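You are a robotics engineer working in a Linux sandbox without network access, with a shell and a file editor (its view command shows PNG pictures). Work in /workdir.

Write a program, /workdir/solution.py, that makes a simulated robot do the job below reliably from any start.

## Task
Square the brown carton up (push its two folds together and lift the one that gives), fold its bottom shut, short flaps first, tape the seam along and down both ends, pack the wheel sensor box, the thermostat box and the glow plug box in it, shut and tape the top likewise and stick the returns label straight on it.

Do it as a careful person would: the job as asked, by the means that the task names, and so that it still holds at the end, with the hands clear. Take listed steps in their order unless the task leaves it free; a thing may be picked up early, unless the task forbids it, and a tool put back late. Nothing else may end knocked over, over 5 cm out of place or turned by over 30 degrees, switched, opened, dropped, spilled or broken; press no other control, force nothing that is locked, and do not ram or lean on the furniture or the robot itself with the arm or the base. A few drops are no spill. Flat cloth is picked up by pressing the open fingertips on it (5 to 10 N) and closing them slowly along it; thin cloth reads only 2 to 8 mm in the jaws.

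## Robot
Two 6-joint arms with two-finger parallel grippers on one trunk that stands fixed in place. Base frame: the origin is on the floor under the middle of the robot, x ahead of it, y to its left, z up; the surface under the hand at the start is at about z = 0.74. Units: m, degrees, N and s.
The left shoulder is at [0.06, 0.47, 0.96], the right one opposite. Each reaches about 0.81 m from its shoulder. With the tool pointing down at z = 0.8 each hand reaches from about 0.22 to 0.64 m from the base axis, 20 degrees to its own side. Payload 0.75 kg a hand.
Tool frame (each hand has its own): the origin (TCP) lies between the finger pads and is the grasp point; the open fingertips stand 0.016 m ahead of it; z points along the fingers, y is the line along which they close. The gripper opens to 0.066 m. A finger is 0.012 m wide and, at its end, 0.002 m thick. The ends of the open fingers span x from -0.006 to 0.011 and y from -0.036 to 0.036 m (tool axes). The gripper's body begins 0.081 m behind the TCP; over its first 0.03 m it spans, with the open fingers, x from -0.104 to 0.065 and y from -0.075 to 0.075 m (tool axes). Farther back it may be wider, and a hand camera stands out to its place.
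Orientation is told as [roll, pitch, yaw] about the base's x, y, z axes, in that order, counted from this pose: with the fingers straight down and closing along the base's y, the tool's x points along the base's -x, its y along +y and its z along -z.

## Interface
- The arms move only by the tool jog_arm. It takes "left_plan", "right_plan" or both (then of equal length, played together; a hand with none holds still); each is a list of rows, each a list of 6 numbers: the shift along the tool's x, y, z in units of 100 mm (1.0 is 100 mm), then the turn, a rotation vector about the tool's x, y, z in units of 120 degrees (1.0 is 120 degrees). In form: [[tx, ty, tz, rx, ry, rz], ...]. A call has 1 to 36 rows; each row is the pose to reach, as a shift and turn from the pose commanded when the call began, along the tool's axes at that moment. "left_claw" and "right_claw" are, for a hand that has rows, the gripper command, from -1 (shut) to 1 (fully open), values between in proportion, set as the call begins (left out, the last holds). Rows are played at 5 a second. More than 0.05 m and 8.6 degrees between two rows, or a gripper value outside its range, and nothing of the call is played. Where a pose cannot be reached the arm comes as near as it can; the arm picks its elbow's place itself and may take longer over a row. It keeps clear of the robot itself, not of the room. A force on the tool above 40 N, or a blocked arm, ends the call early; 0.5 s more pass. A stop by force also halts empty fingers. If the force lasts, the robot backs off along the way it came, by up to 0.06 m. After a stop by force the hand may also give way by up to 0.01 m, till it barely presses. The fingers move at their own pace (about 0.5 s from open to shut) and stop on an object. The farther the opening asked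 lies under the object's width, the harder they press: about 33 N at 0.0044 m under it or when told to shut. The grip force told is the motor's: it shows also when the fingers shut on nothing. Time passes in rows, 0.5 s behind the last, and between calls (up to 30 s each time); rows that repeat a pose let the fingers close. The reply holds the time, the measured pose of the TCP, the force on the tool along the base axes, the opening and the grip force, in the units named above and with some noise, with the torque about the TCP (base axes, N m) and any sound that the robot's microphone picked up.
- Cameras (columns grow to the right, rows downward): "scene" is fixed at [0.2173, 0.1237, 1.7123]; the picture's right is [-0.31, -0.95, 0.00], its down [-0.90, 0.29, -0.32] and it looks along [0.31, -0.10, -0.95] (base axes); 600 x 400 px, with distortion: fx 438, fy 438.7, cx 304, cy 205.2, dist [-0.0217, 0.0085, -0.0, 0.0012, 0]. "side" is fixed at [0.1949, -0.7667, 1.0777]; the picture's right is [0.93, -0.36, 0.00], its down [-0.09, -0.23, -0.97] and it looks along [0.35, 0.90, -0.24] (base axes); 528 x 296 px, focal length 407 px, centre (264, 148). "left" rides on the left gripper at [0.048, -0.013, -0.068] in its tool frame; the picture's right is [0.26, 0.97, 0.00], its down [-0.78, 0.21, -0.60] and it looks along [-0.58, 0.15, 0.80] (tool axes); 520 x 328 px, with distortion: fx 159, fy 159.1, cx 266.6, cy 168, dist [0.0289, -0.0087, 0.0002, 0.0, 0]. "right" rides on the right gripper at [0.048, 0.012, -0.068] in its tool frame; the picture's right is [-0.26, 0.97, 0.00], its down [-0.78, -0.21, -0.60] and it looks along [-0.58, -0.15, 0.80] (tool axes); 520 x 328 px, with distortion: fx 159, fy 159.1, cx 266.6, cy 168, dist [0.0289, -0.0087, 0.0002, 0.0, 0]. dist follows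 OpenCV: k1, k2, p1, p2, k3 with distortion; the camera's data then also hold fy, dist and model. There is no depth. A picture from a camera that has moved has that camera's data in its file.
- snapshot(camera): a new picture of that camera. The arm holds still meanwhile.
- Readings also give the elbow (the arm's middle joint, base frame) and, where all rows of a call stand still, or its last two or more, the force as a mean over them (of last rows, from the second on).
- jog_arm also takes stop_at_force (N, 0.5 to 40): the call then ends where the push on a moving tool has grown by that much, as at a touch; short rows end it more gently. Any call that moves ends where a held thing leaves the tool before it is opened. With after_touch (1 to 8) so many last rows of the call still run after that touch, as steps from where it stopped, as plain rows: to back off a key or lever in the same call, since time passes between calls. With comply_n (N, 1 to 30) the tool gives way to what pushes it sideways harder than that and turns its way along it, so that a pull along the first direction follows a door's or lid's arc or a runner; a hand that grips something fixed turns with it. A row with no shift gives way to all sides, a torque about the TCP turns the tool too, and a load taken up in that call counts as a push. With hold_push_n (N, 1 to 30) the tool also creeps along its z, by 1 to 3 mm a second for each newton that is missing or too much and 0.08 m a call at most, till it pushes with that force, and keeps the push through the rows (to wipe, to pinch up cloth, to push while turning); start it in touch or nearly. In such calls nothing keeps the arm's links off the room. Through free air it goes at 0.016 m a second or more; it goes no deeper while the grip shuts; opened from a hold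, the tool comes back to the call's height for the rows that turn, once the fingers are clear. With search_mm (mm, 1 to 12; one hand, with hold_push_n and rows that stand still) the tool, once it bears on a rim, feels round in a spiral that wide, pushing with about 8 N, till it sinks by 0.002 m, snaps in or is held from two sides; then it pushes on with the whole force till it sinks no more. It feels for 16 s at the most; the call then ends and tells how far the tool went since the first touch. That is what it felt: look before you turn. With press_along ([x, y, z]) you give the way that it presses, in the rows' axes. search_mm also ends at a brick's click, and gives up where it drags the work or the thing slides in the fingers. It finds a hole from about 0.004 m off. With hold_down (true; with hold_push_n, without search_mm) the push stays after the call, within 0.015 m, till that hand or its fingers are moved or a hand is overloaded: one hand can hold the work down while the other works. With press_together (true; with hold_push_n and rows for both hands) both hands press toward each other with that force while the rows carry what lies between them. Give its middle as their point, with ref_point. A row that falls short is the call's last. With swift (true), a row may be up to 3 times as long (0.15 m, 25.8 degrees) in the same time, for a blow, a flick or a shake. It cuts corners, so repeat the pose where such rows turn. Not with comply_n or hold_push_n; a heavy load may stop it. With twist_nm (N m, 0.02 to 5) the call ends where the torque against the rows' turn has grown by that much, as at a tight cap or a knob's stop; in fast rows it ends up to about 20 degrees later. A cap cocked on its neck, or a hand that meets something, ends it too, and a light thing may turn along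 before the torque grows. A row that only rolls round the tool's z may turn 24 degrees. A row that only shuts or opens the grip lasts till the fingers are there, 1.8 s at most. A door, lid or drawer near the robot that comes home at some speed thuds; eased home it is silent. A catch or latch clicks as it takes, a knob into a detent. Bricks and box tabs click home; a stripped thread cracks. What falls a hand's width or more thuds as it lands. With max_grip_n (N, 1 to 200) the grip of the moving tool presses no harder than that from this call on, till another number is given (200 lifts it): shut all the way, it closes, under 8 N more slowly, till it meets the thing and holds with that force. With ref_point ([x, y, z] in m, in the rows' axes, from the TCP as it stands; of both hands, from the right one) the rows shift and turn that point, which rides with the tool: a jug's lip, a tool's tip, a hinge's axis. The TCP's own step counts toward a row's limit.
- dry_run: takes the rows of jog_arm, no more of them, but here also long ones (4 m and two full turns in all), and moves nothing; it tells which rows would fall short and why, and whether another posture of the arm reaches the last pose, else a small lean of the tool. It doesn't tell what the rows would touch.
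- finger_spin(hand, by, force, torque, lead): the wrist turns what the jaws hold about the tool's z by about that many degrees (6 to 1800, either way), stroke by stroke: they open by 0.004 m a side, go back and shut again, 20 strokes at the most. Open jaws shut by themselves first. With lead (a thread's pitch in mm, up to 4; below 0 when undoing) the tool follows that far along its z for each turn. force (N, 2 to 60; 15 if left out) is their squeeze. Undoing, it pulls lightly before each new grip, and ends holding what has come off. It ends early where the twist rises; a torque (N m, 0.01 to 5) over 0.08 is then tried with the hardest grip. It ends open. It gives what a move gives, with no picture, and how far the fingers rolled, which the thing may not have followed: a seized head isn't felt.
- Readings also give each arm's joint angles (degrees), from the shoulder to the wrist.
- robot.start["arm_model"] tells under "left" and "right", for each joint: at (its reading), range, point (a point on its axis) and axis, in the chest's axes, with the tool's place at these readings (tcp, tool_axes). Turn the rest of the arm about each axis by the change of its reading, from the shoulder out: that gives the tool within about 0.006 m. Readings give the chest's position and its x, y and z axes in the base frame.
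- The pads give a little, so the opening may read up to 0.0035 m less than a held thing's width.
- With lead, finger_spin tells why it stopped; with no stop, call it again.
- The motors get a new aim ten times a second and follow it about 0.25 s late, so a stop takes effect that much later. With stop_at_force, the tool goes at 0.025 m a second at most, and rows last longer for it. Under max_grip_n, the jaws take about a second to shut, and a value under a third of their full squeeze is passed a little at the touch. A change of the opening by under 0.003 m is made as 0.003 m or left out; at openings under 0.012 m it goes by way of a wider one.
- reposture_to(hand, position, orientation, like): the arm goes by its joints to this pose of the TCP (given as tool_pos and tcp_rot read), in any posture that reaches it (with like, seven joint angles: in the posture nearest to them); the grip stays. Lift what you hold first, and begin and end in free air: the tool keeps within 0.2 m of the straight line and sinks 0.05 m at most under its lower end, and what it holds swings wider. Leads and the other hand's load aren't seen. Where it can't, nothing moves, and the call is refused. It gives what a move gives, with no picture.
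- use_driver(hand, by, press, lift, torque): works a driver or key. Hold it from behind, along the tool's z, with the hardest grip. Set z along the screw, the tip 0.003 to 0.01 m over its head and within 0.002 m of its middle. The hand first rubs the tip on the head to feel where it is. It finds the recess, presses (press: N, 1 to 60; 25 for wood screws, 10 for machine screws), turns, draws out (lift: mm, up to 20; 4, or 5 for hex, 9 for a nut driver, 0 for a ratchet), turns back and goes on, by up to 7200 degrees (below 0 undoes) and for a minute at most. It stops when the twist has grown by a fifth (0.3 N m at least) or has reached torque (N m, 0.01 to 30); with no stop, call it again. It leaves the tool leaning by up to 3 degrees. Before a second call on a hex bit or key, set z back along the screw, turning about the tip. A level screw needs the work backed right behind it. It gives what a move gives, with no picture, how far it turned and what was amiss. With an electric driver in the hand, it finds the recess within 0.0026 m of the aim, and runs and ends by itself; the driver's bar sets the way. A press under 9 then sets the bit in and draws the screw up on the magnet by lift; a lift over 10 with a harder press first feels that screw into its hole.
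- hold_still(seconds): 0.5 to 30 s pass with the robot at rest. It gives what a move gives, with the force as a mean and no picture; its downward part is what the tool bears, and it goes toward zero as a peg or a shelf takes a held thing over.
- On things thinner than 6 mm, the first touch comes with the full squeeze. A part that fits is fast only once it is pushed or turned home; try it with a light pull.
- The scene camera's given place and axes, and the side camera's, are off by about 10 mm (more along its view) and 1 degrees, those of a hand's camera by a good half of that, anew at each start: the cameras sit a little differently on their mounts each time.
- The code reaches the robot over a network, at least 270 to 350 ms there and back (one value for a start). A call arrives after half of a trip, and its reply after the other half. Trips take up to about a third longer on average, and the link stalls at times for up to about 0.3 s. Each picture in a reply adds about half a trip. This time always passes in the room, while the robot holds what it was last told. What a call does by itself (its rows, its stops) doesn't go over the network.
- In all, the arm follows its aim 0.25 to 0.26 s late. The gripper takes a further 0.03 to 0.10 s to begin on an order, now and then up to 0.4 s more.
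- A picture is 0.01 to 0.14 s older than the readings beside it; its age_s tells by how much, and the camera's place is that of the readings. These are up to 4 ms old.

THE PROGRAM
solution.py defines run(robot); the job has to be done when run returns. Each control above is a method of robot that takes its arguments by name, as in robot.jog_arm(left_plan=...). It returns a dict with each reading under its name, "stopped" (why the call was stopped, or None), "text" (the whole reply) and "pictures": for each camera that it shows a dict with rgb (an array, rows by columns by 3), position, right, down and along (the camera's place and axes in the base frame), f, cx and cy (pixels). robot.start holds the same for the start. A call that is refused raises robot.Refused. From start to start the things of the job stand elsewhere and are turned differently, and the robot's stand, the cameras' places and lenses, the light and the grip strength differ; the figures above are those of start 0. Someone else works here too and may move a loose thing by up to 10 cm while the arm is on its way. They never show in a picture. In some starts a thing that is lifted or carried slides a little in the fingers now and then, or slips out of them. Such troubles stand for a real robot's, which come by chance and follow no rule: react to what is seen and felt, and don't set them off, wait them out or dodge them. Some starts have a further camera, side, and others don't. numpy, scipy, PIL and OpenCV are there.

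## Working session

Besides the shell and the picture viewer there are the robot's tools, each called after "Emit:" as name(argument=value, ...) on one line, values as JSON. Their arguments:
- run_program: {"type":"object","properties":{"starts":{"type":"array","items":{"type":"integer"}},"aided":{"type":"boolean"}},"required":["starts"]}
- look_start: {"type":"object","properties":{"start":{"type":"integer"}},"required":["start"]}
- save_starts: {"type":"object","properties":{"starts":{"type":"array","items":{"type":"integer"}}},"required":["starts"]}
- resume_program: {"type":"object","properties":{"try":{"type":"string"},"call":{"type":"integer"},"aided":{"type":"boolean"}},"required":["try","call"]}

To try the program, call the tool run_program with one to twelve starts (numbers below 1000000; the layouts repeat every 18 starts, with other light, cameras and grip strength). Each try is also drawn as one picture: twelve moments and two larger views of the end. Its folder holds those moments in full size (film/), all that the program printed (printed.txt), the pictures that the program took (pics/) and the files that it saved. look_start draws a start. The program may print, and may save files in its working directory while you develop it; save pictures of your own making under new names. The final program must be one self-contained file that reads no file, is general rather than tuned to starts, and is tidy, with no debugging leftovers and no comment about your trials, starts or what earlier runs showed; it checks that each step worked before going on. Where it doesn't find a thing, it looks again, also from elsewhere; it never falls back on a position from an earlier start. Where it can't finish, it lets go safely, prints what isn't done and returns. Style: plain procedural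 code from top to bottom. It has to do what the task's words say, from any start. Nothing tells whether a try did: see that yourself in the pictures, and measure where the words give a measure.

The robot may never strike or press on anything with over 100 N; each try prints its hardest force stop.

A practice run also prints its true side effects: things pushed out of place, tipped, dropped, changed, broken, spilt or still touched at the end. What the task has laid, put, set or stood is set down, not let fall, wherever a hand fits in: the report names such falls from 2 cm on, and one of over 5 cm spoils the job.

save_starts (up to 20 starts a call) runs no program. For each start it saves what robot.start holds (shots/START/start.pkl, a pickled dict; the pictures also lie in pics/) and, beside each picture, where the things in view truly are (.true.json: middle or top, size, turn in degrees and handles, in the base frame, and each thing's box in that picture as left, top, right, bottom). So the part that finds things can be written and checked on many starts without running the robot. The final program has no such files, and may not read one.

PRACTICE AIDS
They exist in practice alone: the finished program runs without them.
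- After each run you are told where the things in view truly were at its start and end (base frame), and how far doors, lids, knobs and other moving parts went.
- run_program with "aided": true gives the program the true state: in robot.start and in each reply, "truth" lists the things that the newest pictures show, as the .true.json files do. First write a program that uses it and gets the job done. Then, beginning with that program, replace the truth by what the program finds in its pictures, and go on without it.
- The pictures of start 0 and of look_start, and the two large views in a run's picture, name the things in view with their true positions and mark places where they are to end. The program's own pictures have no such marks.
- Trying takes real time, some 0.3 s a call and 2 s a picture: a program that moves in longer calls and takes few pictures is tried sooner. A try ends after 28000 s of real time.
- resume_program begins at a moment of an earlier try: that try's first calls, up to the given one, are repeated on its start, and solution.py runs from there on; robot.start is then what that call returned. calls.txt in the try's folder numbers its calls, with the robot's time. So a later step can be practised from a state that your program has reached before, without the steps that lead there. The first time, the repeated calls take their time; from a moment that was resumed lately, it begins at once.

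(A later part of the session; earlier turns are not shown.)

```bash
cd /workdir && cat src/3_sight.py src/5_carton.py
```

```text
# ---------------------------------------------------------------- seeing
# Things are found by laying the outlines of their blocks on the edges in the pictures.

# Lowest and highest hue, saturation and brightness, once a camera's colour cast is taken out.
COLOURS = {"brown": ((22, 0.28, 0.08), (48, 1, 2)), "orange": ((13, 0.64, 0.07), (40, 1, 2)),
           "red": ((-15, 0.2, 0.12), (11, 1, 2)), "teal": ((160, 0.3, 0.05), (205, 1, 2)),
           "purple": ((245, 0.25, 0.1), (290, 1, 2)), "white": ((-60, 0, 0.55), (300, 0.2, 2)),
           "slate": ((170, 0.05, 0), (260, 0.7, 0.45)),
           "dark": ((-60, 0, 0), (300, 1, 0.12)), "grey": ((-60, 0, 0), (300, 0.25, 0.55))}
BROWN = vec(1.25, 1, 0.66)
scene_fix = np.zeros(6)
tints = {camera: [BROWN] for camera in ("scene", *SIDE)}


def without_cast(view, rgb):
    """A picture with its colours scaled so that what the camera has seen of the bench has the usual brown."""
    spots = np.array(list(product(np.linspace(0.33, 0.62, 10), np.linspace(-0.5, 0.5, 33), [BENCH])))
    colours = sample(rgb * (1 - arms_in(view))[..., None], project(view, spots))
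    tints[view.camera] += [colour / colour[1] for colour in colours if colour[1] > 0.15]
    return rgb * np.float32(BROWN / np.median(tints[view.camera], axis=0))


def snapshot(camera, shrink=1):
    """A new picture with all that is needed to measure in it. Shrinking sharpens what is too near to be in focus."""
    picture = call("snapshot", camera=camera)["pictures"][camera]
    rgb = cv2.resize(np.float32(picture["rgb"]) / 255, None, fx=1 / shrink, fy=1 / shrink, interpolation=cv2.INTER_AREA)
    mount = vec(*picture["position"]), np.c_[picture["right"], picture["down"], picture["along"]]
    view = SimpleNamespace(
        camera=camera, mount=compose(inverse(read_pose(camera)), mount) if camera in SIDE else mount,
        focal=vec(picture["f"], picture.get("fy", picture["f"])) / shrink,
        centre=(vec(picture["cx"], picture["cy"]) + 0.5) / shrink - 0.5,
        lens=picture.get("dist", [0] * 4)[:4], joints={hand: read_joints(hand) for hand in SIDE}, shape=rgb.shape[:2])
    rgb = without_cast(view, cv2.GaussianBlur(rgb, (0, 0), 0.6))
    hsv = cv2.cvtColor(rgb, cv2.COLOR_RGB2HSV)
    hsv[..., 0] = (hsv[..., 0] + 60) % 360 - 60
    view.lab = cv2.cvtColor(rgb.clip(0, 1), cv2.COLOR_RGB2LAB) * np.float32([1, 1.5, 1.5])
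    view.shows = {name: np.float32(cv2.inRange(hsv, *limits) > 0) for name, limits in COLOURS.items()}
    for lettered in ("teal", "purple"):
        solid = cv2.morphologyEx(view.shows[lettered], cv2.MORPH_OPEN, np.ones((3, 3)))
        view.shows[lettered] = np.maximum(view.shows[lettered], cv2.morphologyEx(solid, cv2.MORPH_CLOSE, np.ones((13, 13))))
    arms = arms_in(view) * np.maximum(view.shows["dark"], view.shows["grey"])
    view.free = 1 - cv2.dilate(cv2.erode(arms, np.ones((3, 3))), np.ones((1 + 8 // shrink,) * 2), borderValue=1)
    return view


def eye(view):
    """The pose of the camera that took a view."""
    if view.camera not in SIDE:
        return compose(view.mount, (scene_fix[:3] / 1000, spin(scene_fix[3:])))
    fix = arm[view.camera].fix
    return compose(tool(view.camera, view.joints[view.camera] + fix[:6]),
                   (view.mount[0] + fix[6:9] / 1000, spin(fix[9:]) @ view.mount[1]))


def project(view, points):
    position, axes = eye(view)
    local = (points - position) @ axes
    x, y = np.moveaxis(local[..., :2] / np.maximum(local[..., 2:], 1e-3), -1, 0)
    (k1, k2, p1, p2), r2 = view.lens, np.minimum(x * x + y * y, 4.5)
    gain = 1 + r2 * (k1 + r2 * k2) + 2 * np.clip(p1 * y + p2 * x, -0.1, 0.1)
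    return np.stack([x * gain + p2 * r2, y * gain + p1 * r2], axis=-1) * view.focal + view.centre


def sample(image, pixels):
    """An image's values at a list or a table of pixels; 0 outside it."""
    values = np.zeros(pixels.shape[:-1] + image.shape[2:], np.float32)
    if len(pixels):
        values.flat = cv2.remap(image, np.float32(pixels).reshape(len(pixels), -1, 2), None, cv2.INTER_LINEAR)
    return values


def arms_in(view):
    """A mask of where the arms may show."""
    position, axes = eye(view)
    rows, columns = view.shape
    grid = (np.dstack(np.meshgrid(np.arange(2, columns, 4), np.arange(2, rows, 4))) - view.centre) / view.focal
    rays = unit(np.dstack([grid, np.ones(grid.shape[:2])])) @ axes.T
    mask = np.zeros(grid.shape[:2], np.float32)
    for hand, q in view.joints.items():
        middles, radii = balls(hand, (q + arm[hand].fix[:6])[None])
        away = middles[0] - position
        along = np.maximum(rays @ away.T, 0)
        spans = norm(away, axis=1)
        mask[(spans**2 - along**2 < np.minimum(radii + 0.015, spans * 0.7)**2 * (spans > radii)).any(axis=2)] = 1
    return cv2.resize(mask, (columns, rows), interpolation=cv2.INTER_NEAREST)


@cache
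def edge_spots(half, sides, spacing):
    """Spots along the edges of a block: place, direction and the two faces that meet there."""
    angles = np.arange(sides) * 360 / sides
    faces = spin(Z, angles) @ X / half
    corners = spin(Z, angles - 180 / sides) @ X * half / cos(180 / sides)
    spots = []
    for k in range(sides):
        up = Z * half[2]
        edges = [(corners[k - 1] + s * up, corners[k] + s * up, s * Z / half[2]) for s in (1, -1)]
        for a, b, face in edges + [(corners[k] - up, corners[k] + up, faces[k])]:
            count = round(norm(b - a) / spacing)
            spots += [(a + (b - a) * (i + 0.5) / count, unit(b - a), faces[k - 1], face) for i in range(count)]
    return np.array(spots)


def ray_enters(position, rays, block):
    """At what multiple of their length some rays enter a block; infinite where they miss it."""
    start, steps = (position - block.middle) @ block.axes, rays @ block.axes + 1e-12
    enter = ((-np.sign(steps) * block.half - start) / steps).max(axis=1)
    leave = ((np.sign(steps) * block.half - start) / steps).min(axis=1)
    return np.where((enter < leave) & (leave > 0), enter, np.inf)


def outline(view, name):
    """The spots where the outline of a thing should show, with the way out of it in the picture."""
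    position, parts, found = eye(view)[0], blocks(name, view.joints), []
    for index, block in enumerate(parts):
        spots = edge_spots(tuple(block.half), block.sides, 0.008 if norm(position - block.middle) > 0.1 else 0.002)
        facing = spots[:, 2:] @ ((position - block.middle) @ block.axes) > 1
        spots = spots[(facing[:, 0] != facing[:, 1]) & bool(block.colour)]
        found.append((np.full(len(spots), index), spots[:, 0] / block.half, *(spots.swapaxes(0, 1)[:2] @ block.axes.T)))
    part, local, out, along = map(np.concatenate, zip(*found))
    points = np.array([block.middle for block in parts])[part] + out
    rays = points - position
    aside = unit(np.cross(rays, along))
    aside *= np.sign((aside * out).sum(axis=1, keepdims=True)) * norm(rays, axis=1, keepdims=True) / view.focal[0]
    keep = rays @ eye(view)[1][:, 2] > 0.02
    for index, block in enumerate(parts):
        parallel = np.array([abs(other.axes[:, 2] @ block.axes[:, 2]) > 0.95 for other in parts])[part]
        behind = (ray_enters(position, rays + aside, block) - 1) * norm(rays, axis=1)
        keep &= (part == index) | (behind > 0.05 * parallel * (name == "carton"))
    for block in blocks_around(name, view.joints):
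        keep &= ray_enters(position, rays, block) > 0.995
    pixels = project(view, points)
    normals = unit((project(view, points + along * 1e-4) - pixels)[:, ::-1] * [1, -1] + 1e-12)
    normals *= np.sign((normals * (project(view, points + aside) - pixels)).sum(axis=1, keepdims=True))
    return SimpleNamespace(part=part[keep], local=local[keep], points=points[keep], pixels=pixels[keep],
                           normals=normals[keep], colours=np.array([block.colour for block in parts])[part[keep]])


def contrast(view, pixels, normals, colour):
    """How sharply a patch of a colour ends at some pixels, going along the normals."""
    across, along = (norm(sample(view.lab, pixels + step) - sample(view.lab, pixels - step), axis=-1)
                     for step in (normals * 0.7, normals[..., ::-1] * [0.7, -0.7]))
    inside, outside = (sample(view.shows[colour], pixels + normals * reach) for reach in (-1.5, 2))
    return np.maximum(across - along, 0) * inside * (1 - 0.9 * outside * (colour != "brown")) * sample(view.free, pixels)


def belief(strength):
    return strength**2 / (strength**2 + 6)


def match(view, name, window):
    """The outline's spots that the arms leave free, each with the edge found within some pixels of it."""
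    spots = outline(view, name)
    free = sample(view.free, spots.pixels) > 0.5
    spots = SimpleNamespace(**{key: values[free] for key, values in vars(spots).items()})
    offsets = np.arange(-window, window + 0.1, 0.25 if window < 5 else 1)
    pixels = spots.pixels[:, None] + spots.normals[:, None] * offsets[:, None]
    strength = np.zeros(pixels.shape[:2])
    for colour in set(spots.colours):
        own = spots.colours == colour
        strength[own] = contrast(view, pixels[own], spots.normals[own, None], colour)
    merit = belief(strength) * (strength >= maximum_filter(strength, (1, 7))) * np.exp(-(offsets / window)**2 / 2)
    spots.edges, spots.belief = pixels[np.arange(len(pixels)), merit.argmax(axis=1)], merit.max(axis=1)
    return spots


def agreement(views, name):
    """The share of a thing's outline that lies on edges. Card in deep shade counts for little, and so does a mere glimpse."""
    found, sought = 0, 6
    for view in views:
        spots = match(view, name, 2)
        weights = np.where((spots.colours == "brown") & (sample(view.lab, spots.pixels)[:, 0] < 12), 0.15, 1)
        found, sought = found + weights @ spots.belief, sought + weights.sum()
    return found / sought


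def fit(views, names, unknowns, windows):
    """Adjust unknowns, pairs of an array and how far off it may be, till the outlines lie on the edges."""
    slots = [(values, i, spreads[i]) for values, spreads in unknowns for i in np.flatnonzero(spreads)]
    gone = np.zeros(len(slots))

    def misses():
        parts = [Block(*map(np.array, zip(*blocks(name, views[0].joints)))) for name in names]
        found = []
        for view, matches in zip(views, marks):
            points = [block.middle[m.part] + np.einsum("nij,nj->ni", block.axes[m.part], m.local * block.half[m.part])
                      for block, m in zip(parts, matches)]
            found.append(project(view, np.concatenate(points)))
        return ((np.concatenate(found) - edges) * normals).sum(axis=1)

    for window in windows:
        marks = [[match(view, name, window) for name in names] for view in views]
        edges, normals, beliefs = map(np.concatenate, zip(*[(m.edges, m.normals, m.belief) for row in marks for m in row]))
        now, slopes, step = misses(), [], np.zeros(len(slots))
        for values, i, spread in slots:
            values[i] += spread / 100
            slopes.append((misses() - now) * 100)
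            values[i] -= spread / 100
        slopes = np.array(slopes)
        for _ in range(12):
            weighted = slopes * 0.3 * beliefs / (1 + ((now + step @ slopes) / (window / 3))**2) / (window / 2)**2
            step = -np.linalg.solve(weighted @ slopes.T + np.eye(len(slots)), weighted @ now + gone)
        gone += step
        for (values, i, spread), part in zip(slots, step):
            values[i] += spread * part


def search(view, name, reach):
    """The three states, within a reach in x, y and yaw, in which a thing's outline best suits a view."""
    state = things[name].state
    guess = state.copy()
    size = max(norm(block.middle) + norm(block.half) for block in things[name].shape(state))
    xs, ys, yaws = (np.linspace(-limit, limit, 1 + 2 * int(limit / step + 0.5))
                    for limit, step in zip(reach, (0.007, 0.007, min(0.5 / size, 10))))
    shifts = np.stack(np.meshgrid(xs, ys, 0, indexing="ij"), axis=-1)[:, :, 0]
    grid = np.dstack(np.meshgrid(np.arange(view.shape[1]), np.arange(view.shape[0])))

    @cache
    def edge_map(colour, sector):
        edges = belief(contrast(view, grid, vec(cos(sector * 20), sin(sector * 20)), colour)) + 0.3 * (1 - view.free)
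        return cv2.GaussianBlur(maximum_filter(cv2.blur(np.float32(edges), (2, 2)), 3), (0, 0), 1) - np.float32(0.3)

    scores = np.zeros((len(yaws), len(xs), len(ys)))
    for score, yaw in zip(scores, yaws):
        state[YAW] = guess[YAW] + yaw
        spots, first = outline(view, name), blocks(name)[0]
        likely = sample(cv2.blur(view.shows[first.colour], (15, 15)) + 1 - view.free, project(view, first.middle + shifts)) > 0.1
        chosen = slice(None, None, 1 + len(spots.points) // 120)
        for point, normal, colour in zip(spots.points[chosen], spots.normals[chosen], spots.colours[chosen]):
            values = sample(edge_map(colour, round(heading(normal) / 20) % 18), project(view, point + shifts[likely]))
            score[likely] += values / len(spots.points[chosen])
    state[:] = guess
    peaks = np.argsort(-scores * (scores >= maximum_filter(scores, 5)), axis=None)[:3]
    return [guess + np.r_[shifts[i, j], 0, 0, yaws[k], 0 * guess[6:]] for k, i, j in zip(*np.unravel_index(peaks, scores.shape))]
# ---------------------------------------------------------------- squaring and turning the carton

# Where the carton stands (x, y, yaw) while it is folded, taped, packed and labelled.
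WORK = (0.433, -0.051, 38.5)


def level_frame(state):
    """The carton's middle, and level axes with y along its seam."""
    return state[:3].copy(), spin(Z, state[YAW])


def upper_flaps():
    return FLAPS[round(cos(things["carton"].state[PITCH]))]


def sheared(state, angle):
    """The state of the lying carton once its short walls have swung to an angle."""
    other = state.copy()
    other[:3] += spin(Z, state[YAW])[:, 1] * WIDE / 2 * (cos(state[SHEAR]) - cos(angle))
    other[SHEAR] = angle
    return on_bench("carton", other)


def pin_pose(state, inward, height, dip=43):
    """The left fingertips, flat, at the edge of the lying carton's lowest flap."""
    middle, axes = level_frame(sheared(state, 90))
    spot = vec(-LONG_HINGE - FLAP + inward, -0.035, BENCH + height - middle[2])
    return compose((middle, axes), tip_at(spot, pointing(-27, dip, -90), y=0.002))


def lifting_way(state, first, last, gap=0.0):
    """The right fingers' way as they push the right fold toward the left one and lift it."""
    middle, axes = level_frame(sheared(state, 90))
    way = []
    for angle in np.linspace(first, last, 1 + int(abs(last - first) / 4)):
        lean = np.interp(angle, (0, 20, 60, 90), (3, 15, 50, 55))
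        fold = spin(X, -angle) @ vec(np.interp(angle, (60, 90), (0, 0.035)), -0.167, -0.004)
        press = vec(0, np.interp(angle, (2, 15), (0.003, 0.015)), np.interp(angle, (2, 30), (0.01, 0.003)))
        spot = vec(-0.07, -0.123, -WIDE / 2) + fold + spin(X, -max(angle, 90 - lean)) @ (press - Z * gap)
        way.append(compose((middle, axes), tip_at(spot, pointing(90, 90 - lean), x=-0.006)))
    return way


def squaring_ways(state):
    beside = lifting_way(state, state[SHEAR], state[SHEAR], 0.016)
    return {"left": [pin_pose(state, -0.016, 0.04, 47), pin_pose(state, -0.015, -0.003, 47), pin_pose(state, -0.015, 0.009)],
            "right": [shifted(beside[0], Z * 0.06)] + beside + lifting_way(state, state[SHEAR], 133)[::5]}


def room_to_square(state):
    """How much room there is for the hands and for the flat carton itself."""
    middle, axes = level_frame(state)
    spots = middle + np.array(list(product(np.linspace(-0.137, 0.137, 9), np.linspace(-0.205, 0.205, 13), [0.01]))) @ axes.T
    return min(*[room(hand, way, 0, ("carton", *BOXES)) for hand, way in squaring_ways(state).items()],
               *[(distance(spots, block).min() - 0.009) / 2 for name in ("gun", "feeder", "leaflet") for block in blocks(name)])


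def dragging_way(hand, start, end, axes, turn=0):
    """Fingertips press on a spot and drag it to another. They aim beyond both, as the arm gives, more so at long reach."""
    sink = Z * np.interp(norm((start - shoulder(hand))[:2]), (0.27, 0.55), (0.006, 0.012))
    beyond = end + (end - start) * 0.01 / max(norm(end - start), 0.008)
    spots = [start + Z * 0.05, start - sink, beyond - sink, end - sink / 3, end + Z * 0.05]
    return [tip_at(spot, spin(Z, turn * (k > 1)) @ axes, x=0.006) for k, spot in enumerate(spots)]


def drag(name, hand, jaws, stroke):
    """Drag a thing with one hand. stroke gives the spot to press on, its shift and its turn."""
    def plan():
        spot, shift, turn = stroke()
        leans = product(heading(spot - shoulder(hand)) - turn / 2 + vec(0, 30, -30), (60, 80, 50, 40))
        return {hand: roomiest(hand, [dragging_way(hand, spot, spot + shift, pointing(*lean), turn) for lean in leans], jaws, [name])}

    move(approach(name, plan, jaws), step=0.008, free=True)
    _, shift, turn = stroke()
    things[name].state += np.r_[shift, 0, 0, turn]


def slide_flat():
    """Drag the flat carton to where there is room to square it."""
    state = things["carton"].state
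    goals = [np.r_[x, y, state[2:YAW], yaw, state[SHEAR:]]
             for x, yaw, y in product((0.48, 0.47, 0.49, 0.46, 0.5), (0, -5, 3, -10, 6, 9), np.arange(-0.03, 0.06, 0.02))]
    goal = max(goals, key=lambda goal: min(room_to_square(goal), 0.003))

    def plan():
        spots = {hand: [middle + axes @ vec(-0.02, 0.11 * SIDE[hand], 0.003) for middle, axes in map(level_frame, (state, goal))]
                 for hand in SIDE}
        return {hand: dragging_way(hand, *spots[hand], pointing(-30 * SIDE[hand], 70)) for hand in SIDE}

    for _ in range(4):
        near = (abs(state - goal)[[0, 1, YAW]] < (0.012, 0.025, 4)).all()
        if state[SHEAR] > 10 or near and room_to_square(state) > -0.003:
            return
        move(approach("carton", plan, 0.02, BOXES), step=0.008, free=True)
        state[:] = goal
        look("carton")
    raise Trouble("there is no room to square the carton")


def pin_lower_layer(state):
    """Feel for the bench, then set the left fingertips on the strip of the lowest flap that sticks out."""
    def height():
        position, axes = actual("left")
        return (position + axes @ vec(0, 0.002, 0.016))[2] - BENCH

    move({"left": pin_pose(state, -0.015, 0.01, 47)}, step=0.01, free=True)
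    move({"left": pin_pose(state, -0.015, -0.007, 47)}, step=0.005)
    bench = height()
    move({"left": pin_pose(state, -0.015, bench + 0.009)}, free=True)
    move({"left": pin_pose(state, -0.01, bench + 0.0065)}, free=True)
    inward, sink = 0.015 * (state[SHEAR] > 20), 0.046 * norm((meant("left")[0] - shoulder("left"))[:2])**2 - 0.003
    move({"left": [pin_pose(state, inward + x, bench + z) for x, z in ((0.004, 0.0065), (0.01, 0), (0.007, -sink))]}, step=0.003)


def square_up():
    """Push the right fold in against the pinned lower layer, lift it, and hold it past upright till it stays square."""
    state = things["carton"].state
    seek("carton", [sheared(state, angle) for angle in ((2,) if state[SHEAR] < 10 else (2, 45, 65, 85))])
    slide_flat()
    if state[SHEAR] > 70 and room_to_square(state) < -0.003:
        carry(0.49, 0.05, 90, 0)
    ways = approach("carton", lambda: squaring_ways(state), 0, BOXES)
    start, farthest = state.copy(), 134.5 if state[SHEAR] < 75 else 138
    pin_lower_layer(start)
    try:
        move({"right": ways["right"][:2]}, step=0.01, free=True)
        state[:] = sheared(start, 90)
        move({"right": lifting_way(start, start[SHEAR], farthest)}, step=0.015)
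        call("hold_still", seconds=20)
        move({"right": lifting_way(start, farthest, 70)}, free=True)
    finally:
        back = -level_frame(start)[1][:, 0]
        move({"left": [meant("left", back * x + Z * z) for x, z in ((0.005, 0.014), (0.022, 0.02), (0.035, 0.07))]},
             step=0.008, free=True)
    call("hold_still", seconds=3)
    look("carton", SIDE, [sheared(start, angle) for angle in (2, 70, 90)])
    if not 86 - job.failures < state[SHEAR] < 98:
        raise Trouble("the carton did not stay square")


def carton_way(x, y, pitch, yaw):
    """Poses that lift the carton just off the bench, turn it and set it down at a place."""
    start = things["carton"].state
    way, changing = [pose_of(start)], [0, 1, PITCH, YAW]
    for share in np.linspace(0, 1, 10):
        state = start.copy()
        state[changing] += ((x, y, pitch, yaw) - start[changing]) * np.clip(share * vec(1.2, 1.5, 1, 1.5) - [0.2, 0, 0, 0], 0, 1)
        way.append(shifted(pose_of(on_bench("carton", state)), Z * 0.014))
    return way + [shifted(way[-1], -Z * 0.015)]


def flap_hold(hand, dip, roll):
    """In the carton's axes, the pose that has the tip of an open short flap between the jaws."""
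    state = things["carton"].state
    end = 1 if state[FLAPS[-1][0]] > 45 else -1
    flap = carton_blocks(state)[FLAPS[end][hand == "right"] - SHEAR - 1]
    return flap.middle + Z * end * (FLAP / 2 - 0.013), spin(Y, -state[PITCH]) @ pointing(0, dip, roll)


def carrying_ways(x, y, pitch, yaw):
    """The hands' ways to the open short flaps, with the carton to a place, and away from it."""
    def carrying_way(hand, roll, dip):
        way = [compose(pose, flap_hold(hand, dip, roll)) for pose in carton_way(x, y, pitch, yaw)]
        back = pointing(state[YAW], dip + 20)[:, 2] * -0.055
        away = shifted(way[-1], back) if pitch % 180 else (way[-1][0] + Z * 0.045, pointing(yaw, 68, roll))
        return [shifted(way[0], back), *way, away]

    state = things["carton"].state
    dips = (22, 18, 25, 14) if pitch != state[PITCH] else (35, 45, 55) if pitch % 180 else (68, 80, 55)
    return {hand: roomiest(hand, [carrying_way(hand, *lean) for lean in product((0, 180), dips)], 0.04) for hand in SIDE}


def carry(x, y, pitch, yaw):
    """Take the carton by its open short flaps and set it down at a place."""
    state = things["carton"].state
    ways = approach("carton", partial(carrying_ways, x, y, pitch, yaw), 0.04)
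    move({hand: way[:2] for hand, way in ways.items()}, step=0.01)
    try:
        grip(SIDE, 15, 0.0005, 0.008)
        move({hand: way[2:-2] for hand, way in ways.items()}, step=0.014)
        move({hand: way[-2] for hand, way in ways.items()}, step=0.005)
        state[:] = on_bench("carton", [x, y, 0, 0, pitch, yaw, *state[SHEAR:]])
    finally:
        set_jaws(SIDE, 0.03)
    move({hand: way[-1] for hand, way in ways.items()}, step=0.01, free=True)
    look("carton", SIDE)


def stand_up(pitch):
    """Bring the carton from lying, with open flaps toward the robot, to standing at the working place."""
    state = things["carton"].state
    if state[PITCH] != pitch:
        if min(room(hand, way, 0.04) for hand, way in carrying_ways(0.41, 0, pitch, 0).items()) < 0.003:
            carry(0.49, 0.04, state[PITCH], 0)
        carry(0.41, 0, pitch, 0)
    to_work()


def shove(x, y, yaw):
    """Slide the standing carton to a place, two opposite corners of it between the open jaws."""
    state = things["carton"].state
    dips = (50, 65, 35) if state[upper_flaps()].min() > 45 else (33,)

    def shoving_way(hand, diagonal, dip):
        out = vec(diagonal, 1, 0) * SIDE[hand]
        at = tip_at(out * vec(FLANK - 0.022, END - 0.022, 0) + Z * 0.03, pointing(heading(-out), dip), -0.006)
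        near = [shifted(at, out * 0.02 + Z * 0.04), shifted(at, out * 0.015)]
        start, end = level_frame(state), (vec(x, y, state[2]), spin(Z, yaw))
        return [*[compose(start, pose) for pose in near], *[compose(blend(start, end, k / 4), at) for k in range(5)],
                *[compose(end, pose) for pose in near[::-1]]]

    def plan():
        options = [{hand: roomiest(hand, [shoving_way(hand, diagonal, dip) for dip in dips], 0.066) for hand in SIDE}
                   for diagonal in (1, -1)]
        return max(options, key=lambda ways: min(0, *[room(hand, way, 0.066) for hand, way in ways.items()]))

    move(approach("carton", plan, 0.066), step=0.008, turn=3, free=True)
    state[[0, 1, YAW]] = x, y, yaw
    look("carton", SIDE)


def to_work():
    state = things["carton"].state
    for _ in range(3):
        if norm(state[:2] - WORK[:2]) < 0.02 and abs(state[YAW] - WORK[2]) < 4.5:
            return
        if state[upper_flaps()].max() < 20:
            carry(*WORK[:2], state[PITCH], WORK[2])
        else:
            shove(*WORK)
    raise Trouble("the carton does not get to the working place")


def lay_down():
    """Take the carton, its bottom up, between the fingertips of both hands and lay it with its open top toward the robot."""
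    state = things["carton"].state

    def squeeze(hand, depth):
        axes = pointing(-90 * SIDE[hand], 8 * (hand == "right"))
        spot = tip_at(vec(-0.042, SIDE[hand] * (WALL - depth), 0.012), axes)
        return compose((np.zeros(3), spin(Y, -180)), spot)

    def plan():
        way = carton_way(0.48, 0.03, 270, 0)
        return {hand: [compose(way[0], squeeze(hand, -0.025))] + [compose(pose, squeeze(hand, 0.0055)) for pose in way]
                + [compose(way[-1], squeeze(hand, -0.025))] for hand in SIDE}

    shove(0.43, 0, 15)
    ways = approach("carton", plan, 0.045)
    move({hand: way[:2] for hand, way in ways.items()}, step=0.005)
    move({hand: way[2:-2] for hand, way in ways.items()}, step=0.012)
    move({hand: way[-2:] for hand, way in ways.items()}, step=0.006, free=True)
    state[:] = on_bench("carton", [0.48, 0.03, 0, 0, 270, 0, *state[SHEAR:]])
    look("carton")
```

```bash
cd /workdir && cat src/6_seal.py; cat dev/r.py; cat dev/stub.sh dev/build.sh dev/mk.sh
```

```text
# ---------------------------------------------------------------- folding and taping

GUN_GRIP = vec(0.182, 0.033, 0.007), spin(Z, 180)
# How far the roller runs down each end wall: on the top, not onto the bottom's strip, where the tape would tear.
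TAIL = 0.047


def at_carton(spot, axes, x=0.0):
    """The tool pose with the fingertips at a spot, all in the carton's level axes."""
    return compose(level_frame(things["carton"].state), tip_at(spot, axes, x))


def fingertips(hand):
    """Where a hand's fingertips are, in the carton's level axes."""
    position, axes = compose(inverse(level_frame(things["carton"].state)), actual(hand))
    return position + axes @ vec(0.006, 0, 0.016)


def beside_flap(hinge, angle, radius, gap):
    """A spot outside a flap that is folded in by an angle."""
    out = unit(hinge * [1, 1, 0])
    return hinge + (Z * cos(angle) - out * sin(angle)) * radius + (out * cos(angle) + Z * sin(angle)) * gap


def fold_short_flaps():
    """Fold both short flaps far in and hold them there, so that they spring back only to level."""
    def push(hand, angle, gap=0.002):
        spot = beside_flap(vec(0, END * SIDE[hand], SHORT_HINGE), angle, np.interp(angle, (90, 135), (0.06, 0.04)), gap)
        axes = pointing(-90 if hand == "left" else 60, np.interp(angle, (0, 90, 150), (55, 60, 75)))
        return at_carton(spot + X * 0.015 * (hand == "right"), axes, np.interp(angle, (30, 60), (-0.006, 0.006)))

    def plan():
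        return {hand: [push(hand, 0, 0.03)] + [push(hand, angle) for angle in range(0, 161, 5)] for hand in SIDE}

    seek("carton")
    to_work()
    move(approach("carton", plan, 0, BOXES))
    call("hold_still", seconds=12)
    move({hand: [push(hand, angle) for angle in range(150, 49, -10)] + [push(hand, 40, 0.06)] for hand in SIDE}, free=True)
    state, flaps = things["carton"].state, upper_flaps()[:2]
    state[flaps] = 93
    scan_flaps(look("carton", SIDE), flaps)
    if state[flaps].min() < 84:
        raise Trouble("a short flap springs up again")


def fold_long_flaps():
    """Fold both long flaps shut, the nearer one ahead, so that the open left hand ends up holding down both."""
    def push(hand, angle, gap=0.0):
        gap += np.interp(angle, (0, 90), (0.002, -0.003))
        if hand == "left":
            spot = beside_flap(vec(FLANK, 0, LONG_HINGE), angle, 0.063, gap) + vec(-0.024, 0.07, 0)
            return at_carton(spot - X * np.interp(angle, (40, 80), (0, slide)), pointing(-90, 50), 0.006)
        spot = beside_flap(vec(-FLANK, 0, LONG_HINGE), np.interp(angle, (0, 20, 55), (0, 20, 90)),
                           np.interp(angle, (30, 55), (0.063, 0.04)), gap + 0.004)
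        return at_carton(spot + Y * 0.07, pointing(0, 45))

    def plan():
        return {hand: [shifted(push(hand, 0, 0.02), Z * 0.05), push(hand, 0, 0.02)]
                + [push(hand, angle) for angle in range(0, 91, 5)] for hand in SIDE}

    state = things["carton"].state
    # An empty carton slides a little before its unbroken creases give.
    slide = 0.012 if state[PITCH] == 180 and state[upper_flaps()[2:]].max() < 20 else 0
    set_jaws(["left"], 0.048)
    set_jaws(["right"], 0)
    move(approach("carton", plan, None))
    state[upper_flaps()] = 90
    move({"left": push("left", 90, -0.007)}, step=0.004)
    move({"right": [push("right", 90, 0.02), push("right", 20, 0.05)]}, step=0.01, free=True)
    look("carton", SIDE)
    across, _, height = fingertips("left")
    if abs(across) > 0.02 or height > LID + 0.009:
        raise Trouble("the long flaps do not lie shut under the left hand")


def raising_path(gun, lean=0):
    """Postures that grip the lying gun and tip it up on its roller, the wrist bending in the arm's own plane."""
    start, axes = compose(gun, GUN_GRIP)
    across = unit(np.cross(Z, start - shoulder("right")))
    foot = (vec(0, 0, 0.029) - GUN_GRIP[0]) @ GUN_GRIP[1]
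    way = []
    for angle in np.linspace(lean, 74, 13):
        turned = spin(across, -angle) @ axes @ spin(Z, min(35, 0.65 * angle))
        position = gun[0] + Z * (0.011 * sin(angle) - 0.029) - turned @ foot
        way.append((position - across * (across @ (position - start)), turned))
    way += [shifted(way[-1], Z * height) for height in (0.01, 0.02, 0.04, 0.06, 0.08, 0.1)]
    return postures_along("right", way, posture_near("right", way[0], vec(0, 30, 70, 0, 80, 0)))


def gun_way(gun, lean=0):
    """The way down to the lying gun's handle, with the hand leaning toward the robot."""
    position, axes = compose(gun, GUN_GRIP)
    axes = spin(gun[1][:, 0], -lean) @ axes
    return [(position - axes[:, 2] * 0.05, axes), (position, axes)]


def take_gun():
    def plan():
        return {"right": roomiest("right", [gun_way(place("gun"), lean) for lean in range(0, 41, 8)], 0.05, ["gun"])}

    way = approach("gun", plan, 0.05)["right"]
    move({"right": way}, step=0.008)
    path = raising_path(place("gun"), norm(turn_between(way[1][1], gun_way(place("gun"))[1][1])))
    grip(["right"], 200, 0.017, 0.034)
    hold("right", "gun", 3)
    set_pose(things["gun"].state, inverse(GUN_GRIP))
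    swing("right", path[:13])
    arm["right"].weight = 5
    swing("right", path[13:])
    settle("right")


def put_gun_back():
    """Lay the gun where it lay, or as near to there as the upright hand reaches."""
    homes = [shifted(things["gun"].home, -X * nearer) for nearer in np.arange(0, 0.15, 0.005)]
    home = max(homes, key=lambda home: room("right", gun_way(home), 0.05) > 0)
    path = raising_path(home)
    travel("right", path[-1])
    swing("right", path[:11:-1])
    arm["right"].weight = 3
    swing("right", path[11::-1])
    unhold("gun")
    set_pose(things["gun"].state, home)
    things["gun"].home = None
    set_jaws(["right"], 0.045)
    move({"right": meant("right", Z * 0.06)}, free=True)
    look("gun", ["right"])


def find_gun():
    """Find the gun anew. If it has slipped from the hand near its place, drag it back there by its hub."""
    def stroke():
        here, there = (position + axes @ vec(0.1025, 0.06, -0.026) for position, axes in (place("gun"), home))
        return here, there - here, wrap(heading(home[1][:, 0]) - state[YAW])

    state, home = things["gun"].state, things["gun"].home
    seek("gun", [np.r_[state[:YAW], state[YAW] + turn] for turn in range(0, 360, 60 if home else 360)])
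    for _ in range(4 if home else 0):
        _, shift, turn = stroke()
        if norm(shift) < 0.02 and abs(turn) < 22:
            things["gun"].home = None
        elif norm(shift) < 0.15:
            drag("gun", "right", 0.05, stroke)
            look("gun", ["right"])


def roller_pose(y, z, facing, pitch, gap=0.0, force=0.0, pry=0.0):
    """The tool pose that has the gun's roller at a gap from, or pressing on, a spot along the seam or under it.

    facing is the way that the carton faces there, pitch that of the handle, both about the axis across the seam.
    To press on an end wall, the hand twists further by pry, as the handle first levers the jaws apart.
    """
    normal, handle = vec(0, sin(facing), cos(facing)), vec(0, cos(pitch), sin(pitch))
    roller = vec(0, y, LID + z) + normal * (ROLLER + gap)
    position, axes = compose((roller, np.c_[handle, np.cross(X, handle), X]), inverse(pose_of(things["gun"].state)))
    give = normal * force * vec(0, 0.0014, 0.001)
    twist = np.cross(roller - position, normal * force) * 5 + X * pry * normal[1]
    return compose(level_frame(things["carton"].state), (position - give, spin(-twist) @ axes))


def guide_roller(*stops, **options):
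    move({"right": [roller_pose(*stop) for stop in stops]}, step=0.006, turn=2.5, **options)


def start_tape():
    """Press the tape's end on the right wall, harder if need be, till it unwinds. Give the twist that this took."""
    first = np.interp(link.now["right_finger_force"], (22, 33, 43), (17, 8, 4))
    for pry in first + vec(0, 4, 8):
        look_in_hand("gun", ("scene", "left"))
        guide_roller((-WALL, -0.02, -90, 95, 0.02), (-WALL, -TAIL - 0.004, -90, 95, 0.015), (-WALL, -TAIL, -90, 95, 0.009), free=True)
        link.heard = ""
        guide_roller(*[(-WALL, z, -90, 95, 0, 5, pry) for z in (-TAIL, 0.03 - TAIL)])
        if "rip" in link.heard:
            return pry
        guide_roller((-WALL, 0.03 - TAIL, -90, 95, 0.02), free=True)
    raise Trouble("the tape does not take hold")


def end_tape(first):
    """Roll the tape down the left wall, harder if need be, and tip the gun till its blade cuts it."""
    low = -TAIL - 0.006 * (things["carton"].state[PITCH] == 180)
    for high, pitch, pry in zip((-0.019, -0.026, -0.033), (30, 27, 24), first + vec(0, 4, 8)):
        guide_roller((WALL, high, 90, pitch, 0.005), free=True)
        link.heard = ""
        with suppress(Bump):
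            guide_roller((WALL, high, 90, pitch, -0.005), *[(WALL, z, 90, pitch, 0, 6, pry) for z in (high, low)])
            guide_roller((WALL, low, 90, 36, 0, 5, pry))
        if "rip" in link.heard:
            break
        guide_roller((WALL, low, 90, 38, 0.005), (WALL, high, 90, 38, 0.005))
    for pitch in (43, 50, 57, 64, 71):
        if not link.heard.endswith("snap"):
            with suppress(Bump):
                guide_roller((WALL, low, 90, pitch, 0, 5, pry))
    guide_roller((WALL, low, 90, 60, 0.024), (WALL, 0.04, 90, 63, 0.024), (-0.02, 0.05, 90, 75), free=True)


def draw_tape():
    """Roll tape up the right end, along the seam and down the left end, and cut it there."""
    def steadying_pose(height):
        return at_carton(vec(0.07, 0.06, LID + height), pointing(-152, 48), 0.006)

    begin_way("right", [roller_pose(-WALL, 0.03, -90, 95, 0.03), roller_pose(-WALL, -TAIL, -90, 95, 0.015)])
    look("carton", ["left"])
    pry = start_tape()
    guide_roller((-WALL, 0, -90, 95, 0, 5, pry), (-WALL, 0.004, -80, 92, 0.003), free=True)
    look_in_hand("gun", ("scene", "left"))
    guide_roller((-WALL, 0.003, -75, 92, 0.003), (-WALL, 0, -40, 88, 0.005), (0.012 - WALL, 0, 0, 85, 0.004),
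                 (0.014 - WALL, 0, 0, 85, 0, 15), (-0.03, 0, 0, 80, 0, 15))
    move({"left": meant("left", Z * 0.03)}, free=True)
    move({"left": steadying_pose(0.02)}, jaws=0)
    move({"left": steadying_pose(-0.012)}, step=0.005)
    guide_roller((WALL, 0, 0, 78, 0, 15))
    guide_roller((WALL, 0, 45, 75), (WALL, 0, 60, 70, 0.004), free=True)
    look_in_hand("gun", ["scene"])
    guide_roller((WALL, 0, 80, 60, 0.004), (WALL, -0.012, 90, 30, 0.004))
    end_tape(0.9 * pry)
    move({"left": meant("left", Z * 0.04)}, free=True)


def tape_share(views, start, end, facing):
    """The share of a line on the carton, given in its level axes, that is redder than the card to its sides."""
    middle, axes = level_frame(things["carton"].state)
    spots = np.linspace(start, end, 20)[:, None] + np.outer([-0.014, -0.01, 0.01, 0.014, -0.039, -0.035, 0.035, 0.039], X)
    points, taped = middle + spots @ axes.T, np.zeros(len(spots), bool)
    for view in views:
        lab = sample(view.lab, project(view, points))
        redness, uncovered = lab[..., 1] / (lab[..., 0] + 16), lab[..., 2] > 6
        card = redness[:, 4:][uncovered[:, 4:]]
        if card.size > 10 and (eye(view)[0] - points[0, 0]) @ axes @ facing > 0.02:
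            taped |= (redness * uncovered)[:, :4].mean(axis=1) > np.median(card) + 0.15
    return taped.mean()


def seam_share(views):
    return tape_share(views, (0, 0.01 - WALL, LID), (0, WALL - 0.01, LID), Z)


def well_taped():
    """Look whether tape lies all along the seam and down both ends."""
    for hand, side in SIDE.items():
        ways = [[at_carton(vec(0, 0.155 * side, 0.05), pointing(-90 * side - turn, dip))]
                for turn, dip in product((0, 15, -15), (80, 65, 95))]
        begin_way(hand, roomiest(hand, ways, 0.066, ()), 0.066, ())
    views = look("carton", SIDE)
    ends = [tape_share(views, (0, s * WALL, LID - 0.008), (0, s * WALL, LID - 0.035), s * Y) for s in (1, -1)]
    return min(seam_share(views), *ends) >= 0.9


def seal():
    """Shut the long flaps of the carton's upper end and tape them."""
    state, flaps = things["carton"].state, upper_flaps()[2:]
    if job.failures:
        clear_away()
        find_gun()
        guesses = np.tile(state, (3, 1))
        guesses[:, flaps] = [0], [52], [90]
        seek("carton", list(guesses))
        views = [snapshot("scene")]
        if seam_share(views) > 0.3:
            state[flaps] = 90
            if not things["gun"].home and well_taped():
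                return
        else:
            state[flaps] = 40
            scan_flaps(views, flaps)
        to_work()
    fold_long_flaps()
    take_gun()
    draw_tape()
    put_gun_back()
    if not well_taped():
        raise Trouble("the tape does not lie all along the seam and down both ends")
"""run harness: logs to log.txt, saves snapshots and checkpoints, compares estimates with the truth"""
exec(open('/workdir/dev/h.py').read())
import builtins
D.trace=();D.cams=('left','right');D.names=['carton'];D.log=None;D.save=True;D.step=0;D.tag=0
def print(*a,**k):
    if D.mock: return builtins.print(*a,**k)
    if D.log is None: D.log=open('log.txt','w')
    builtins.print(f'[{D.n}]',*a,file=D.log,flush=True)
    if str(a[0]).startswith(('Trouble','Not done','The ')): builtins.print(f'[{D.n}]',*[str(x)[:130] for x in a])
def note(r):
    for t in r.get('truth') or []: D.truth[t['name']]=t
    if 'truth' in r: D.seen=[t['name'] for t in r['truth']]
def stack(tb=None): return '>'.join(f'{f.name}:{f.lineno}' for f in (traceback.extract_tb(tb) if tb else traceback.extract_stack()) if '/src/' in f.filename and f.name not in('call','follow','move','attempt','work_through','run','snapshot','begin_way'))
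class Proxy:
    def __getattr__(s,name):
        if name in('start','Refused'): return getattr(D.robot,name)
        def f(**k):
            r=getattr(D.robot,name)(**k);D.n+=1
            if D.mock: return r
            if name=='snapshot':
                note(r);D.last=r.get('truth') or []
                if D.save:
                    c=k['camera'];p=r['pictures'][c];cv2.imwrite(f's{D.n:03d}_{c}.png',p['rgb'][:,:,::-1]);link.now.update(r)
                    pickle.dump(dict(dump(),pic={k:v for k,v in p.items() if k!='rgb'},truth=r.get('truth')),open(f's{D.n:03d}_{c}.pkl','wb'))
            else:
                extra=[l[:330] for l in r['text'].split('\n') if not l.startswith(('time_s','left_','right_','chest','left joints','right joints','stops so far'))]
                pickle.dump((D.n,name,stack(),k,{a:b for a,b in r.items() if a not in('pictures','truth')}),open('calls.pkl','ab'))
                print('  .',stack(),*[f"{h[0]}F={fmt(r[h+'_contact_force'],1)} o={r[h+'_opening']*1000:.1f}" for h in SIDE if h+'_plan' in k],*extra)
                if any(t in stack() for t in D.trace):
                    T=[];link.now.update(r)
                    for c in D.cams: s.snapshot(camera=c);T+=D.last
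                    print('     true',*[error_of(n,T).split('|')[-1] for n in D.names],*[f'{h[0]}tip={fmt(actual(h)[0]+actual(h)[1][:,2]*.016)}' for h in SIDE])
            return r
        return f
def error_of(name,truth):
    s=things[name].state
    if name=='carton':
        t=true_state(truth,s);return fs(s)+' | true '+fs(t)
    T={t['name']:t for t in truth};p,R=place(name)
    t=T.get({'label':'returns label','gun':'red tape gun'}.get(name,name))
    if name=='gun': p=p+R@GUNC
    return f"{fmt(p)} {heading(R[:,0]):.0f}"+(f" | true-est {fmt(V(*t['centre'])-p)} yaw {wrap(t['yaw']-heading(R[:,0]),90):.0f} tilt {t['tilt']}" if t else '')
GUNC=V(.1402,.05,0)
_snapshot,_locate,_attempt,_lih,_scan,_best=snapshot,locate,attempt,look_in_hand,scan_flaps,best_posture
def snapshot(camera,*a):
    v=_snapshot(camera,*a);v.truth=getattr(D,'last',[]);return v
def locate(views,name,*a):
    t=time.process_time();ok=_locate(views,name,*a)
    if ok or 'keep_track' not in stack(): print('look',name,''.join(v.camera[0] for v in views),f'{agreement(views,name):.2f}' if ok else 'FAIL',error_of(name,sum((v.truth for v in views),[])),f'{time.process_time()-t:.0f}s')
    return ok
def scan_flaps(views,flaps):
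    _scan(views,flaps);print('scan',error_of('carton',sum((v.truth for v in views),[])))
def look_in_hand(name,*a):
    s=things[name].state.copy();_lih(name,*a);d=things[name].state-s;print('in hand',name,fmt(d[:3]),fmt(d[3:6],1),error_of(name,D.truth.values()).split('|')[-1])
_share,_inside=tape_share,look_inside
def tape_share(views,a,b,facing):
    r=_share(views,a,b,facing);D.shares=getattr(D,'shares',[])[-2:]+[r]
    if facing[2] and len(views)>1: print('tape',D.shares)
    return r
def look_inside(names):
    _inside(names)
    if not D.mock:
        m,a=level_frame(true_state(D.truth.values(),things['carton'].state))
        print('inside',*[fmt(in_carton(n).mean(0)[:2])+'/'+(fmt((D.truth[n]['centre']-m)@a-Z*in_carton(n).mean(0)) if n in D.truth else '') for n in names],fmt(middle_gap()) if len(names)>1 else '')
def best_posture(hand,poses,*a,**k):
    r=_best(hand,poses,*a,**k)
    if r[1]<-.004 and sys._getframe(1).f_code.co_name=='begin_way': print('NO POSTURE',hand,r[1]);why(hand,poses)
    return r
def cp(name):
    if not D.mock: pickle.dump(dump(),open(f'cp_{name}.pkl','wb'));print(f'== cp {name} t={link.now["time_s"]:.0f}')
def attempt(title,action):
    titles=[t for t,_ in STEPS]
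    if title in titles and D.step!=titles.index(title): D.step=titles.index(title);cp(D.step)
    def traced():
        try: action()
        except Trouble as e:
            print('raised at',stack(e.__traceback__))
            if not D.mock:
                T=[];cp(f't{D.n}')
                for c in ['scene',*SIDE]+['side']*('side' in D.robot.start.get('pictures',{})): link.robot.snapshot(camera=c);T+=D.last
                if 'carton' in things: print('state',error_of('carton',T))
            raise
    return _attempt(title,traced)
def begin(robot,run=None,name=None):
    D.robot=robot;link.robot=Proxy()
    if run: restore(pickle.load(open(glob.glob(f'/workdir/runs/{run}*/cp_{name}.pkl')[0],'rb')))
    else:
        link.now.update(robot.start);note(robot.start)
        for h in SIDE: settle(h)
def go(robot,run=None,first=0,last=None,tries=4):
    global TRIES
    TRIES=tries;begin(robot,run,first);D.step=first
    work_through(STEPS[first:last])
    if last: cp(last)
def at(robot,f):
    """take up the state saved with a snapshot"""
    D.robot=robot;link.robot=Proxy();restore(pickle.load(open(glob.glob(f'/workdir/runs/{f}_*.pkl')[0],'rb')));D.truth={}
def retry(robot,run,name,first,last=None):
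    """go on after a trouble"""
    begin(robot,run,name);D.step=first;attempt('backing off',back_off)
    for job.failures in (1,2,3):
        if attempt(*STEPS[first]): return work_through(STEPS[first+1:last or first+1])
        attempt('backing off',back_off)
#!/bin/bash
# stub.sh 'body of run'
printf "exec(open('/workdir/dev/r.py').read())\ndef run(robot):\n    global TRIES\n    %s\n" "$1" > /workdir/solution.py
#!/bin/bash
# concatenate src into solution.py
cd /workdir; python3 - <<'PY'
import glob
open('solution.py','w').write('\n\n\n'.join(open(f).read().strip('\n') for f in sorted(glob.glob('src/*.py')))+'\n')
PY
python3 -m py_compile solution.py && wc -l solution.py
#!/bin/bash
export OMP_NUM_THREADS=1; cd /workdir/dev
printf '%s\n' "$@" | xargs -P2 -I{} sh -c 'python3 mock.py {} > /tmp/mk_{} 2>&1'
python3 - "$@" <<'PY'
import sys
G={}
for i in sys.argv[1:]:
    G.setdefault('\n'.join(l[:150] for l in open('/tmp/mk_'+i).read().splitlines()[1:] if not l.startswith(('pin','tape','Not done','calls')))[-1500:].replace('The carton is packed, taped and labelled.','OK'),[]).append(i)
for k,v in G.items(): print('--',*v,k)
PY
```

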